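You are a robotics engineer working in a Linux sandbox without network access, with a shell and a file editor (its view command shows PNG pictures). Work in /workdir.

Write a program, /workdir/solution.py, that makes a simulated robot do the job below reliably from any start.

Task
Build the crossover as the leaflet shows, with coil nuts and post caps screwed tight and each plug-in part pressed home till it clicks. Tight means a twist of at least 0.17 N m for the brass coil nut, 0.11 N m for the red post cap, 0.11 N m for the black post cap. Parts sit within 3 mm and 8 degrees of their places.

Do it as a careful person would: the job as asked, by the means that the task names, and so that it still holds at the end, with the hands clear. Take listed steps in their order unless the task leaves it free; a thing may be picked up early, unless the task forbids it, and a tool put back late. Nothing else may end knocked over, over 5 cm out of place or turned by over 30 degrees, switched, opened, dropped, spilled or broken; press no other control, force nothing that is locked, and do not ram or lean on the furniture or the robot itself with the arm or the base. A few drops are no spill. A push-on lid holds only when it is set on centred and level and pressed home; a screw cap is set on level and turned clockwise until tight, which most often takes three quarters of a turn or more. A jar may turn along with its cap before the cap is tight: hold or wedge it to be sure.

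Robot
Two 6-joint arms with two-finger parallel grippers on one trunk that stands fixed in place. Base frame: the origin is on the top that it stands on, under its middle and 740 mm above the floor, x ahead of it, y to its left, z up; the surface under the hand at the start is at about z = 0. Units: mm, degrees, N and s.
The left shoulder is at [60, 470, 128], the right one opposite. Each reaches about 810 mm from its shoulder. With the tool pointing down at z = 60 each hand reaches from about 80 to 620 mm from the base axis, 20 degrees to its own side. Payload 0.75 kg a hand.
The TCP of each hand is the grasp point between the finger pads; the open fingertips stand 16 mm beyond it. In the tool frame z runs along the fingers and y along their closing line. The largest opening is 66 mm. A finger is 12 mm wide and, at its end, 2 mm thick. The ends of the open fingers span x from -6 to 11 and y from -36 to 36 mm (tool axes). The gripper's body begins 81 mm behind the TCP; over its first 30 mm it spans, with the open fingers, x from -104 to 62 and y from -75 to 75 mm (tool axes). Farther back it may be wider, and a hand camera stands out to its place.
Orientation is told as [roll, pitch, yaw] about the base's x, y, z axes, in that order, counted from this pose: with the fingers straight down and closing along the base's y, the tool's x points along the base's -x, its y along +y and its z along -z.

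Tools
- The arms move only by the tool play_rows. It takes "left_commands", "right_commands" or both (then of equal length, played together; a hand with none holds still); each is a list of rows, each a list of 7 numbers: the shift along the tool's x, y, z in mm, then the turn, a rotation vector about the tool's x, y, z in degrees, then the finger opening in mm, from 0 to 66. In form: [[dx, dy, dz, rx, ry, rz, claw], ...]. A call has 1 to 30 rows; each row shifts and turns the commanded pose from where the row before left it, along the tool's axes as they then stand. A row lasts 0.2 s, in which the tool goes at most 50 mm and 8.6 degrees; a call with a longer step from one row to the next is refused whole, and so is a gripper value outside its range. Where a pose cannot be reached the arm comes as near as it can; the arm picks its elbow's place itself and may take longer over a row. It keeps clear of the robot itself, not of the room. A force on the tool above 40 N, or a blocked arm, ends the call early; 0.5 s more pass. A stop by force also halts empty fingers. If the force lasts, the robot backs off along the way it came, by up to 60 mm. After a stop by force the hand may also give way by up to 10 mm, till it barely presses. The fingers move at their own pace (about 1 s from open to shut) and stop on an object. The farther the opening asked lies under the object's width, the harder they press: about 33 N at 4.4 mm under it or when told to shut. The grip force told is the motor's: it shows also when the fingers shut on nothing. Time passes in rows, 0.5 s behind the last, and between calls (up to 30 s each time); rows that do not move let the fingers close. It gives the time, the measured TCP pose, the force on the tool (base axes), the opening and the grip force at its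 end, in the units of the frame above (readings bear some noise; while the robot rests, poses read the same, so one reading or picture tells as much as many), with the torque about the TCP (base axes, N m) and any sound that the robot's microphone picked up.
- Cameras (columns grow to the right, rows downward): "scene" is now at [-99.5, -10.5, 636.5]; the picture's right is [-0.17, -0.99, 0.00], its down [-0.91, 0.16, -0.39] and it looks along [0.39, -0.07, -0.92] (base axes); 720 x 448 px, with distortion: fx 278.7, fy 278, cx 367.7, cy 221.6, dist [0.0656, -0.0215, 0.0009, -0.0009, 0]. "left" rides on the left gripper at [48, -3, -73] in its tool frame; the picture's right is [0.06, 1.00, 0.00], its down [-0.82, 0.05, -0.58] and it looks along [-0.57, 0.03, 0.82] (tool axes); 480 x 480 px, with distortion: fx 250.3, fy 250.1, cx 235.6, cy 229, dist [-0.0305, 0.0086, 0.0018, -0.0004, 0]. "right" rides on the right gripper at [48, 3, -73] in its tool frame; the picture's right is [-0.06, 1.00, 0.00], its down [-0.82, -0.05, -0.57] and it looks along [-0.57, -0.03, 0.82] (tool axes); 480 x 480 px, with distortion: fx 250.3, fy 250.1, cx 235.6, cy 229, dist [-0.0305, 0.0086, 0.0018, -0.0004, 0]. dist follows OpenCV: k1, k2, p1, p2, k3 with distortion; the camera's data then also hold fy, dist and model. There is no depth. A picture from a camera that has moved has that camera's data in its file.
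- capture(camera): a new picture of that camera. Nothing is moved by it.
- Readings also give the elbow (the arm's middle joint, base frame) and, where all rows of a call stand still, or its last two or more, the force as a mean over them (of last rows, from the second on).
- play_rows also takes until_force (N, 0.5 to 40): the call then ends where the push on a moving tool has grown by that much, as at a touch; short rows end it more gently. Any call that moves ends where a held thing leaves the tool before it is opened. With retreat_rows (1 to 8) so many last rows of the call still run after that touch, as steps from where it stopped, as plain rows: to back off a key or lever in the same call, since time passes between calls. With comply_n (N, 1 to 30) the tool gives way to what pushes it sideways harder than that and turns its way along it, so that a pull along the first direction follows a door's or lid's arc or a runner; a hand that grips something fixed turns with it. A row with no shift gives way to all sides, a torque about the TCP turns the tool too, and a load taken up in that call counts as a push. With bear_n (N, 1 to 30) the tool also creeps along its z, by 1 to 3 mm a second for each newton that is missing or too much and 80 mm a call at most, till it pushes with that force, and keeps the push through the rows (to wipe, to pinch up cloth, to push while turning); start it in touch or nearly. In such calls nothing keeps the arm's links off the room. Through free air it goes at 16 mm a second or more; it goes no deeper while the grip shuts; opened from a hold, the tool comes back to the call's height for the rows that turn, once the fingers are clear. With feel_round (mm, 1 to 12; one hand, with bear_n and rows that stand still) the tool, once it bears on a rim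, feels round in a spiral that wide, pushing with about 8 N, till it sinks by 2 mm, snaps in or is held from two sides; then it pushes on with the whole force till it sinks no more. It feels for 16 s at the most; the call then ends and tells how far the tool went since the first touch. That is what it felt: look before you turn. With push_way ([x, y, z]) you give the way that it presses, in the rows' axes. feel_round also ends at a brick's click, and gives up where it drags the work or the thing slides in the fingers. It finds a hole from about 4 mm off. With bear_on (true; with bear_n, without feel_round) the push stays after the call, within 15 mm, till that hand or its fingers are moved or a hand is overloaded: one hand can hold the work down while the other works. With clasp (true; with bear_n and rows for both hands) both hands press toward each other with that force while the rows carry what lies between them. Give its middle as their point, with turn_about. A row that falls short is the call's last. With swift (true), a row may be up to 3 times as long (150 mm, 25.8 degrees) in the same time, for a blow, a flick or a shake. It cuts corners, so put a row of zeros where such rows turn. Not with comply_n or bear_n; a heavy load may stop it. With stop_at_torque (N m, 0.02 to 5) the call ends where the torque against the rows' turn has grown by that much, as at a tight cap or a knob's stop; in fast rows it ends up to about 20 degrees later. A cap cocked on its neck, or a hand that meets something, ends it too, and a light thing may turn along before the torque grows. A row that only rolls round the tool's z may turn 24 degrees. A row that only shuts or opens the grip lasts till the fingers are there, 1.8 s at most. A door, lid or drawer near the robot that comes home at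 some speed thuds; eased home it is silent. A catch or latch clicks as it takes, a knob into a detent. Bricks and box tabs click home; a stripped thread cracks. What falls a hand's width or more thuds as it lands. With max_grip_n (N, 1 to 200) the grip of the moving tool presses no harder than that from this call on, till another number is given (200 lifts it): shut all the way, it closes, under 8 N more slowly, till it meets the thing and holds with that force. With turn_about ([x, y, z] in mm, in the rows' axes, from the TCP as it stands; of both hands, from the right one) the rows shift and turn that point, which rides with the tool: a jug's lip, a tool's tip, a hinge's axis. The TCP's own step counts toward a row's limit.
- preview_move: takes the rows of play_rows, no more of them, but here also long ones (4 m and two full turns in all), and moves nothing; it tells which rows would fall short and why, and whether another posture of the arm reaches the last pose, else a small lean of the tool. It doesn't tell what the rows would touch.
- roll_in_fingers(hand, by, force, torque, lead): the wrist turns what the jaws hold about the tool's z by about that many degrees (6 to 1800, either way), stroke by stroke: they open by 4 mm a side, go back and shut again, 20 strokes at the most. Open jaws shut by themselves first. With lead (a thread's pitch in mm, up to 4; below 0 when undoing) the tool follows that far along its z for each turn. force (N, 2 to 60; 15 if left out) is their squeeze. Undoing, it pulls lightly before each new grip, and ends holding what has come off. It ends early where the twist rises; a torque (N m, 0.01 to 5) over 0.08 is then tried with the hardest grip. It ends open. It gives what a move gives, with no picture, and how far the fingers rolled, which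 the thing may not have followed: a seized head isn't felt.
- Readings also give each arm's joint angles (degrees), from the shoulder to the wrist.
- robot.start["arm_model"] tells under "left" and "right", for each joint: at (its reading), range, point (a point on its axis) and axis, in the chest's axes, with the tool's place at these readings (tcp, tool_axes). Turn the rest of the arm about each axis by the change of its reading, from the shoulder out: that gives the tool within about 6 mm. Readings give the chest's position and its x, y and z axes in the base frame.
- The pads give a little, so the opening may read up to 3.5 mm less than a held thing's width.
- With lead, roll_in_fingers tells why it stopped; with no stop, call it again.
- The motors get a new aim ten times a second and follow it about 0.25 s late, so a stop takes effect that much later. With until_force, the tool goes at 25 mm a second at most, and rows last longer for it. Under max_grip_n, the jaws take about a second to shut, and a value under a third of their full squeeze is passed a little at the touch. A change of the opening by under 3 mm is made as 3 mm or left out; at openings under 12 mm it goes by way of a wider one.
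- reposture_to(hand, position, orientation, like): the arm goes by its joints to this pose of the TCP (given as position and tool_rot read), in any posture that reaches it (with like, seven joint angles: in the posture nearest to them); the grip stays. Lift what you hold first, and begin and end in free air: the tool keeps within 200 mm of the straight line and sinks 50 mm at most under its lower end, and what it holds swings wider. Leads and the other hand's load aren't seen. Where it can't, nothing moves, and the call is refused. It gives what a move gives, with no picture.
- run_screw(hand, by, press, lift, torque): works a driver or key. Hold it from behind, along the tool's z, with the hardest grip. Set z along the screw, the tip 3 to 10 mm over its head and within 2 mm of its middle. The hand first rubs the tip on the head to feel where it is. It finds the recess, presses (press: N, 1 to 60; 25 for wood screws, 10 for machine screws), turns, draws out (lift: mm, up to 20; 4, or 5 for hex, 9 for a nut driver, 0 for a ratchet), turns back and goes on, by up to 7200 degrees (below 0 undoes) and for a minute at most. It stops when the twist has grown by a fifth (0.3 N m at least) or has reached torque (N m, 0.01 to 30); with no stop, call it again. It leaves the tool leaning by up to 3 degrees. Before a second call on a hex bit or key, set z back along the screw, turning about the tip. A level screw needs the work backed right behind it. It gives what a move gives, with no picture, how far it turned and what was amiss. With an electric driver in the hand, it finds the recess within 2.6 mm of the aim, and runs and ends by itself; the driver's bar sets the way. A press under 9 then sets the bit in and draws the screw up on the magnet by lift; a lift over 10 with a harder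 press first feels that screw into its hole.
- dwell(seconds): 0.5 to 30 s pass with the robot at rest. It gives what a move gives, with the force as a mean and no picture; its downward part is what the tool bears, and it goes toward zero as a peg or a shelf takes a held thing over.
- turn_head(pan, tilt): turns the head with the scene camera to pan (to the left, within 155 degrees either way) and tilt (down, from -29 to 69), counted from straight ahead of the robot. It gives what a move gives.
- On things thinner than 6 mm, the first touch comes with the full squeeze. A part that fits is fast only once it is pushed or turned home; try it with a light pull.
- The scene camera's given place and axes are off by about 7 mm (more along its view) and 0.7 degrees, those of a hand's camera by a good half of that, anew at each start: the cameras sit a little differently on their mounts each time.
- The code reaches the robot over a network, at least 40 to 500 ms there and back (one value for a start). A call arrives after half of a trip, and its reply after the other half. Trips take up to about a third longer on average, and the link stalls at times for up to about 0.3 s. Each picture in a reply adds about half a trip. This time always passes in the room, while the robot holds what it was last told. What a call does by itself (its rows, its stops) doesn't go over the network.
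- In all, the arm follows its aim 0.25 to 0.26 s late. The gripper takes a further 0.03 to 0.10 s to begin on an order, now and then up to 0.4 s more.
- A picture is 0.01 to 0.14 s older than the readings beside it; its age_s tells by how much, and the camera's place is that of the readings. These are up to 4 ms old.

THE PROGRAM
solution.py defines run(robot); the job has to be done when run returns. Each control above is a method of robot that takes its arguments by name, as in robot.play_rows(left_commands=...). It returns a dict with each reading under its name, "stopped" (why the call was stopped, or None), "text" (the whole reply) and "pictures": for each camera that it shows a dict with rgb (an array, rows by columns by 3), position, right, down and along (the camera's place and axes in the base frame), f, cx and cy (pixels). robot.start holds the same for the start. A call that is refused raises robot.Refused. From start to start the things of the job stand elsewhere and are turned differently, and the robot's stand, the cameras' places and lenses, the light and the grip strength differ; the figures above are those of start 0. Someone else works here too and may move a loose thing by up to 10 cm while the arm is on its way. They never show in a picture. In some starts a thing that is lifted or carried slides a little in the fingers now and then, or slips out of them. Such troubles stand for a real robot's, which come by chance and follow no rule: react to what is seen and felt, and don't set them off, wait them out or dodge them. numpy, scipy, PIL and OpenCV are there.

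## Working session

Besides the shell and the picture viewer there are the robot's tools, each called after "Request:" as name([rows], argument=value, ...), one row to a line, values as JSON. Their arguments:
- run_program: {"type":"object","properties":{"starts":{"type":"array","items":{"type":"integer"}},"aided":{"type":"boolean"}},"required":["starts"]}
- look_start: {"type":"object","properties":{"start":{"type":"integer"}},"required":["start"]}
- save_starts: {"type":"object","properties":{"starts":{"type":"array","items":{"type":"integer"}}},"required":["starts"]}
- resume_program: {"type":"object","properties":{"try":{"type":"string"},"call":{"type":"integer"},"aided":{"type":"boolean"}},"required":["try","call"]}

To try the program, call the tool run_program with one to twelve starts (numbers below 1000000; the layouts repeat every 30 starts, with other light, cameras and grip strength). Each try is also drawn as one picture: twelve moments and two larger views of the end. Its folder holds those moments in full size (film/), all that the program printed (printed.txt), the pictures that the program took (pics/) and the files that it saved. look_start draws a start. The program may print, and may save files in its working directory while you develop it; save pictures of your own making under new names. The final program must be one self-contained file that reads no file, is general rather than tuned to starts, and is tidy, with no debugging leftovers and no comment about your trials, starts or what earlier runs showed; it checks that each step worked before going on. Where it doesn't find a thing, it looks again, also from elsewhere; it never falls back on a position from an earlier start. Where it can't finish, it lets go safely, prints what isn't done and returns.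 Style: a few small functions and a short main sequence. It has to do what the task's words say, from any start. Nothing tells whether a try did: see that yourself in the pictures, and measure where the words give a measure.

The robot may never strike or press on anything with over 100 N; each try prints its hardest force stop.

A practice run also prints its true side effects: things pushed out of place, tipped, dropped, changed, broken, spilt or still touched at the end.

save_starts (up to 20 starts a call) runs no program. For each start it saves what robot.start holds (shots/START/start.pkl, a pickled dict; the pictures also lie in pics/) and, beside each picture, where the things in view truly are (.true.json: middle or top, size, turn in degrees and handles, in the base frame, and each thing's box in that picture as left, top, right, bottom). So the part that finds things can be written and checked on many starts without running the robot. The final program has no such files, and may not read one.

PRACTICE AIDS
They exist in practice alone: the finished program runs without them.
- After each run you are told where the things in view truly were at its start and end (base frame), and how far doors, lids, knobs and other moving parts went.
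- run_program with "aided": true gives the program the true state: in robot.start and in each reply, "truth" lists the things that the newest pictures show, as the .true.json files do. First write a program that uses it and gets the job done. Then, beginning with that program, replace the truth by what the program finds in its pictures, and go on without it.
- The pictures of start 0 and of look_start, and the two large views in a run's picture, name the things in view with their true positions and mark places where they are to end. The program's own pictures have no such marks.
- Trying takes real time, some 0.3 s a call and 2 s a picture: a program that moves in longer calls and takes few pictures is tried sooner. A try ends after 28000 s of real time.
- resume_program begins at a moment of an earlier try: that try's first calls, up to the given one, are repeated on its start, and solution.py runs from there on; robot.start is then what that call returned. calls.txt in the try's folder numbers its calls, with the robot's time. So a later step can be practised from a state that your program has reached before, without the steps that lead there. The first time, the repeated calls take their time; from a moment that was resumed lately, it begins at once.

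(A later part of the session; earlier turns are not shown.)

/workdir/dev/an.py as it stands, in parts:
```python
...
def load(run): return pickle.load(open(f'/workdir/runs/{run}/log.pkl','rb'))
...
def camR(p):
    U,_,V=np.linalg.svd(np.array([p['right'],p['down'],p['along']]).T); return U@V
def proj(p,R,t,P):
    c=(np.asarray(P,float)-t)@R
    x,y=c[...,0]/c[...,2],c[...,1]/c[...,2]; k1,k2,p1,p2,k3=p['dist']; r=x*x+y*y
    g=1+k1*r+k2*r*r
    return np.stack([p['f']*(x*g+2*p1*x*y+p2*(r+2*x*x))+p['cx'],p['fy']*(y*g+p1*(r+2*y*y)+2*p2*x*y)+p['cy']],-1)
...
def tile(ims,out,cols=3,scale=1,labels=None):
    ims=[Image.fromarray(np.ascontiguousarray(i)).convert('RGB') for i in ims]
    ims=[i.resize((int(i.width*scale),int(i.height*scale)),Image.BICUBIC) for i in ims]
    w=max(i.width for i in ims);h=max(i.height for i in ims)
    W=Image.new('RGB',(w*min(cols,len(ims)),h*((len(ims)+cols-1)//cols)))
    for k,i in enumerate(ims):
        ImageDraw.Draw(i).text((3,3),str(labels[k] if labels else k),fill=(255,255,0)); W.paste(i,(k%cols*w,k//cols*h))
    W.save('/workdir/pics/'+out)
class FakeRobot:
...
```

View /workdir/pics/t1.png

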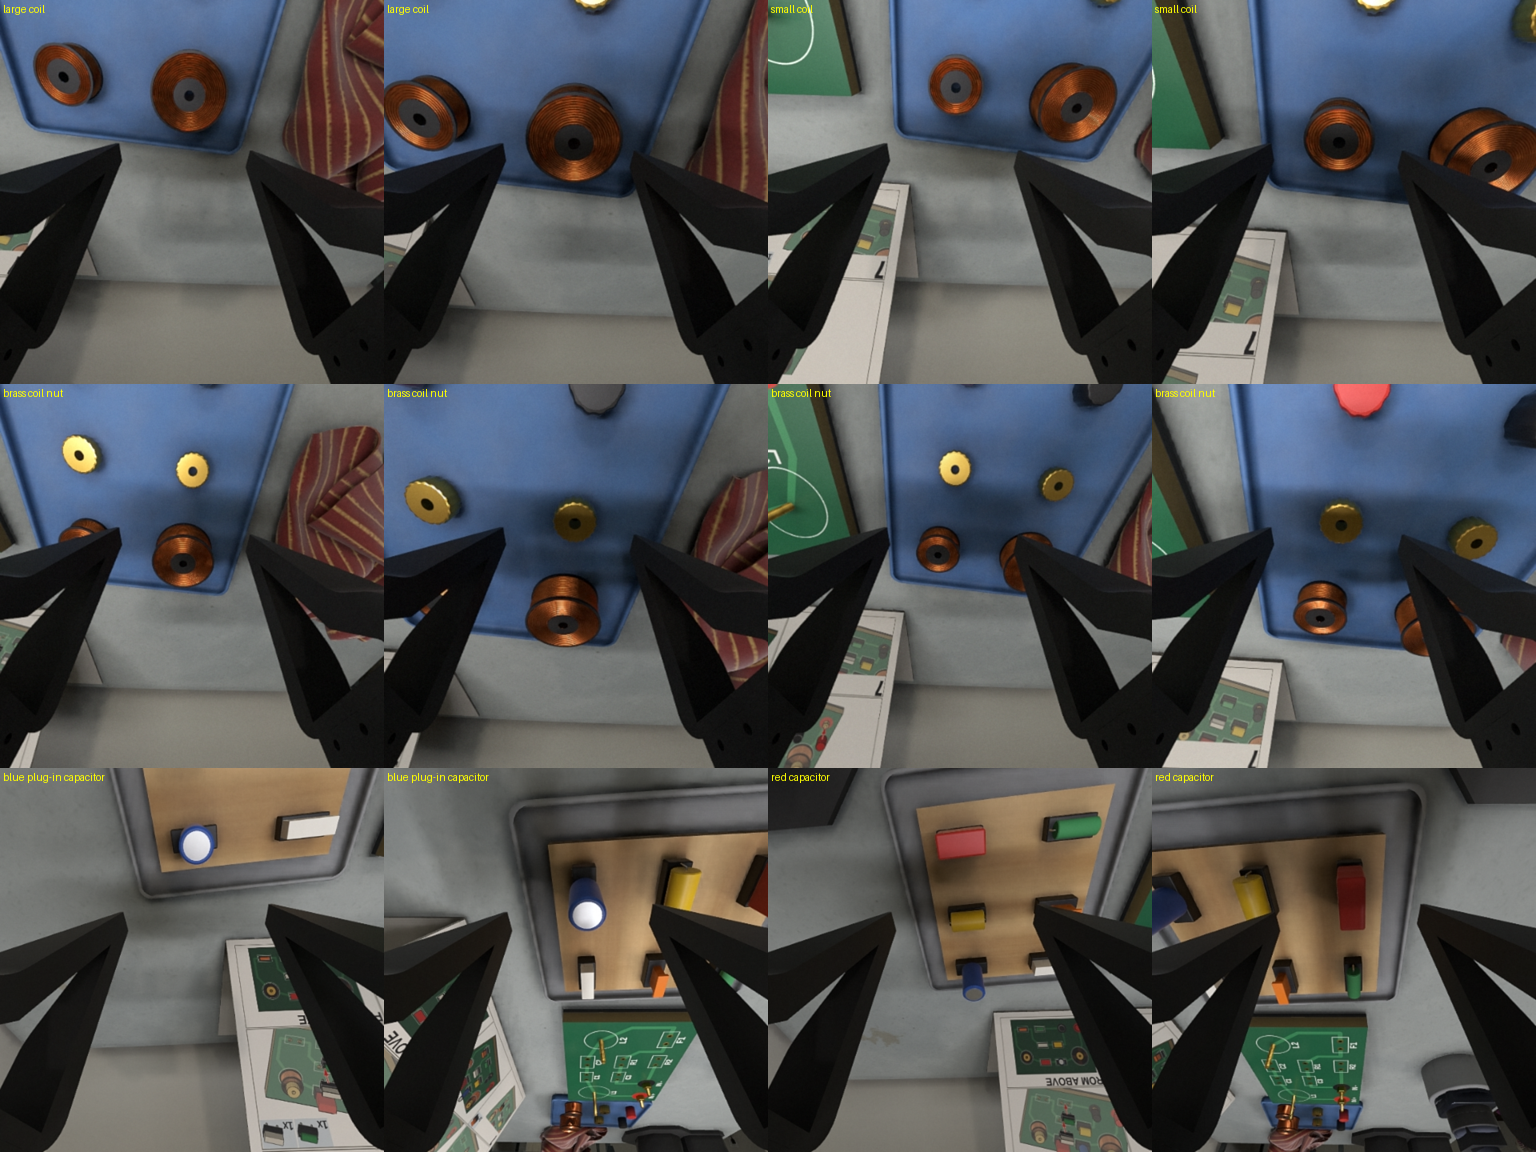

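View /workdir/pics/t2.png

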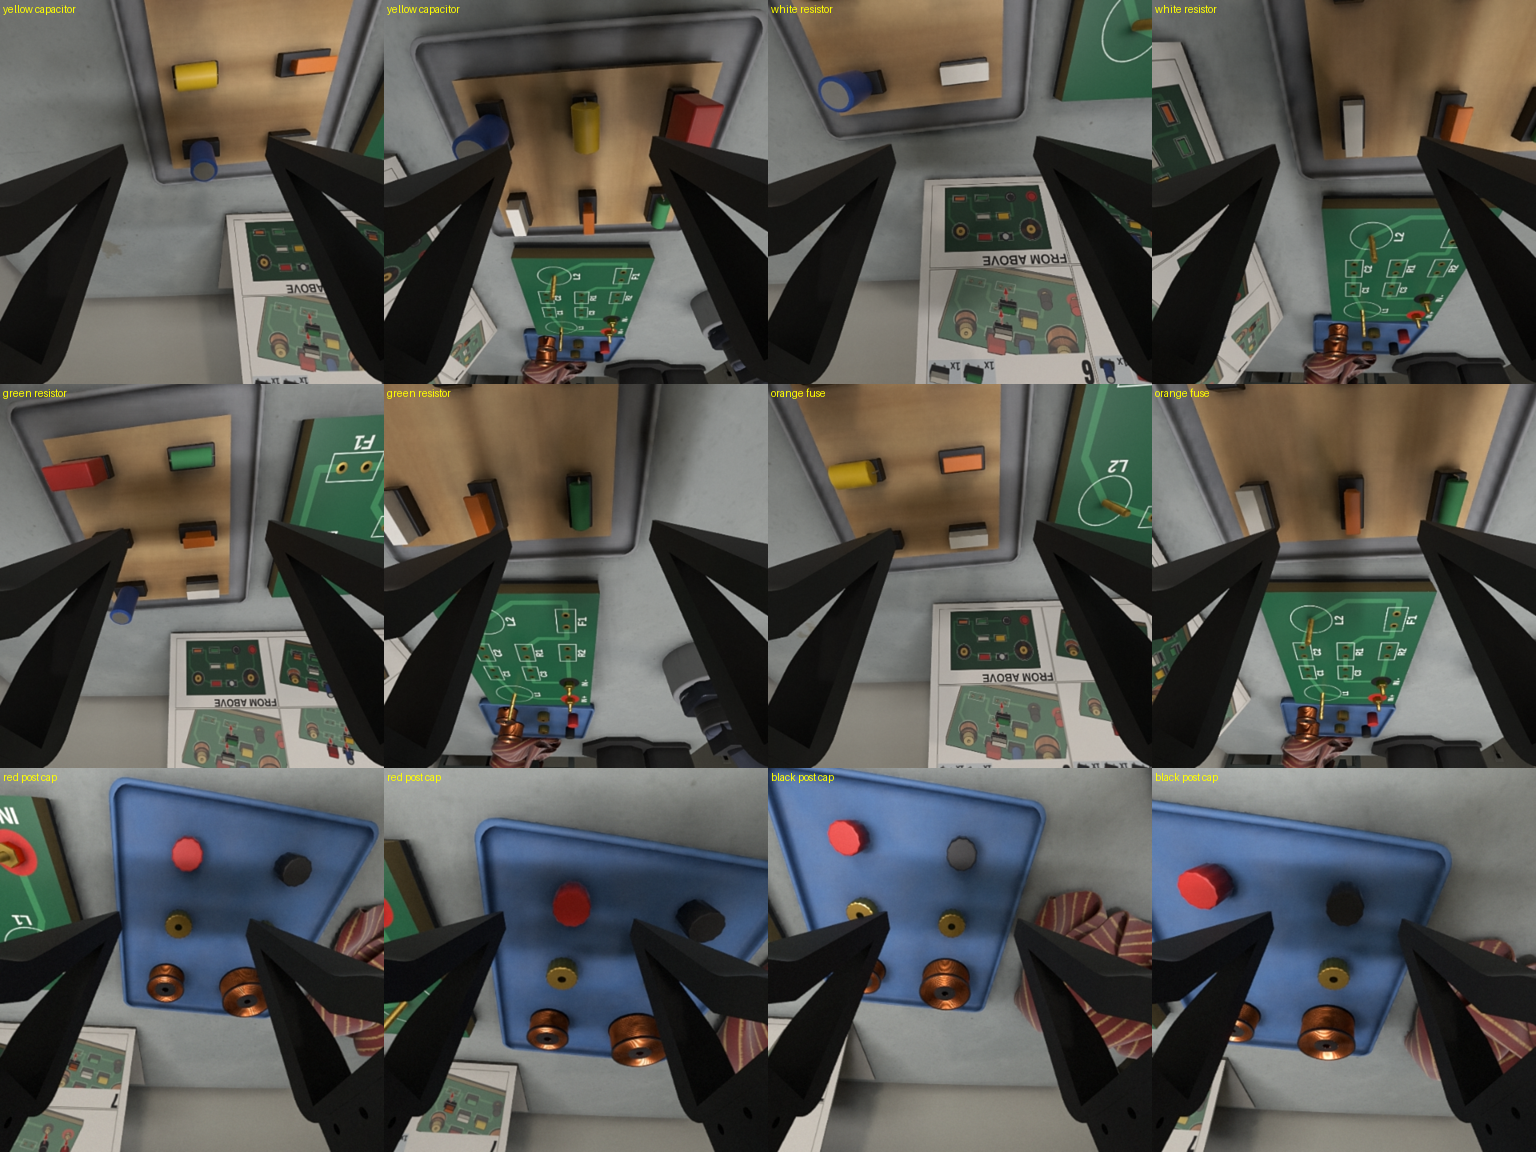

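View /workdir/pics/t3.png

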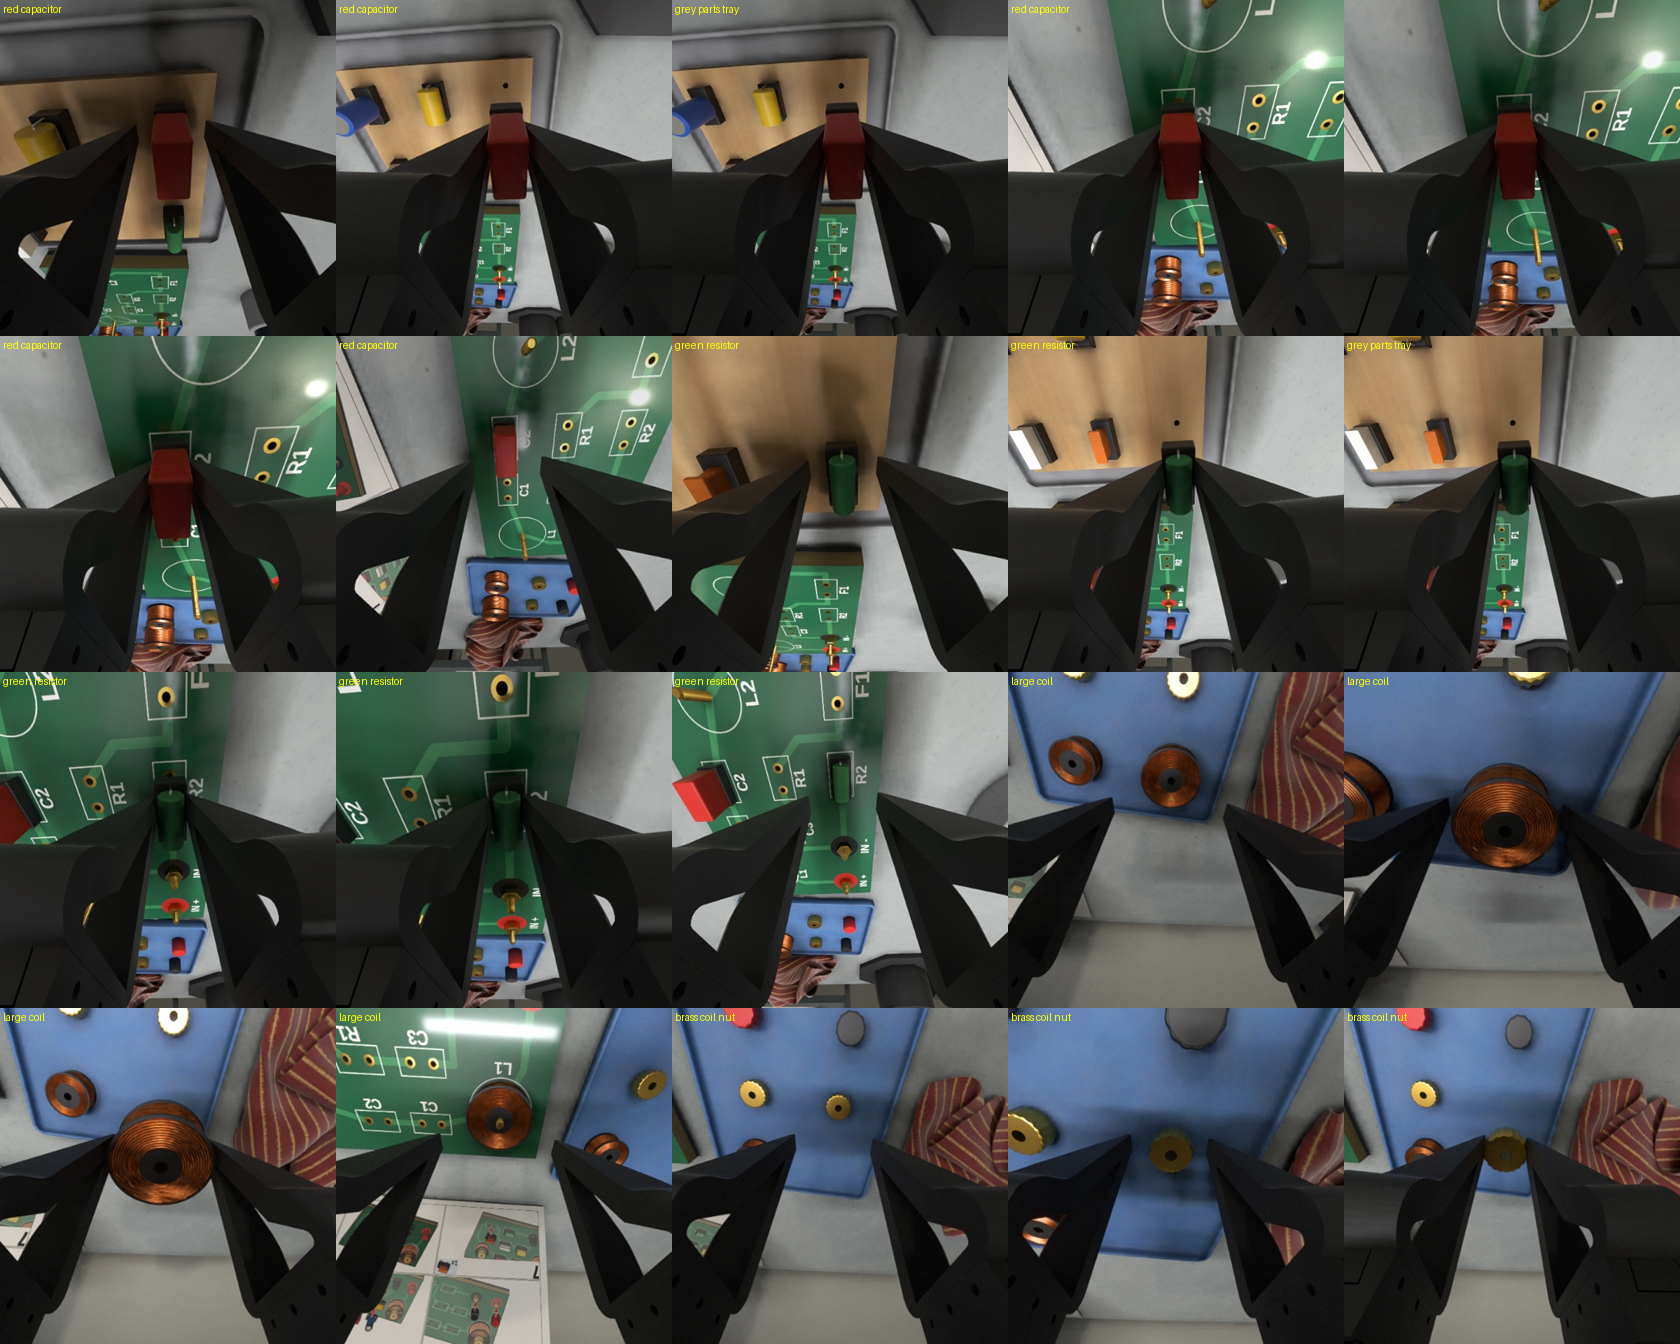

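```bash
cd /workdir/dev; cat > t2.py <<'E'
from an import *
import json
ims=[]
for n in range(30):
    s=FakeRobot(n).start
    T=json.load(open(glob.glob(f'/workdir/shots/{n}/pics/*scene.true.json')[0]))['things']
    L=[t for t in T if 'leaflet' in t['name']][0]
    best=None
    c=np.array(L['centre']); a=np.radians(L['yaw']); u=np.array([np.cos(a),np.sin(a),0]); v=np.array([-u[1],u[0],0])
    d=L['size'][1]; h=L['size'][2]
    U,W=np.meshgrid(np.linspace(-210,210,500),np.linspace(1,0,330))
    P=np.array([c[0],c[1],0])+U[...,None]*u+(-d/2+W*d/2)[...,None]*v+(W*h)[...,None]*np.array([0,0,1])
    row=[]
    for cam in ('left','right'):
        p=s['pictures'][cam]; q=proj(p,camR(p),np.array(p['position']),P).astype('f4')
        im=cv2.remap(p['rgb'],q[...,0],q[...,1],cv2.INTER_CUBIC); row.append((im.mean(),im))
    ims.append(max(row,key=lambda r:r[0])[1])
tile(ims[:15],'t1.png',4,.9); tile(ims[15:],'t2.png',4,.9,list(range(15,30)))
E
python3 t2.py
```

```text
(no output)
```

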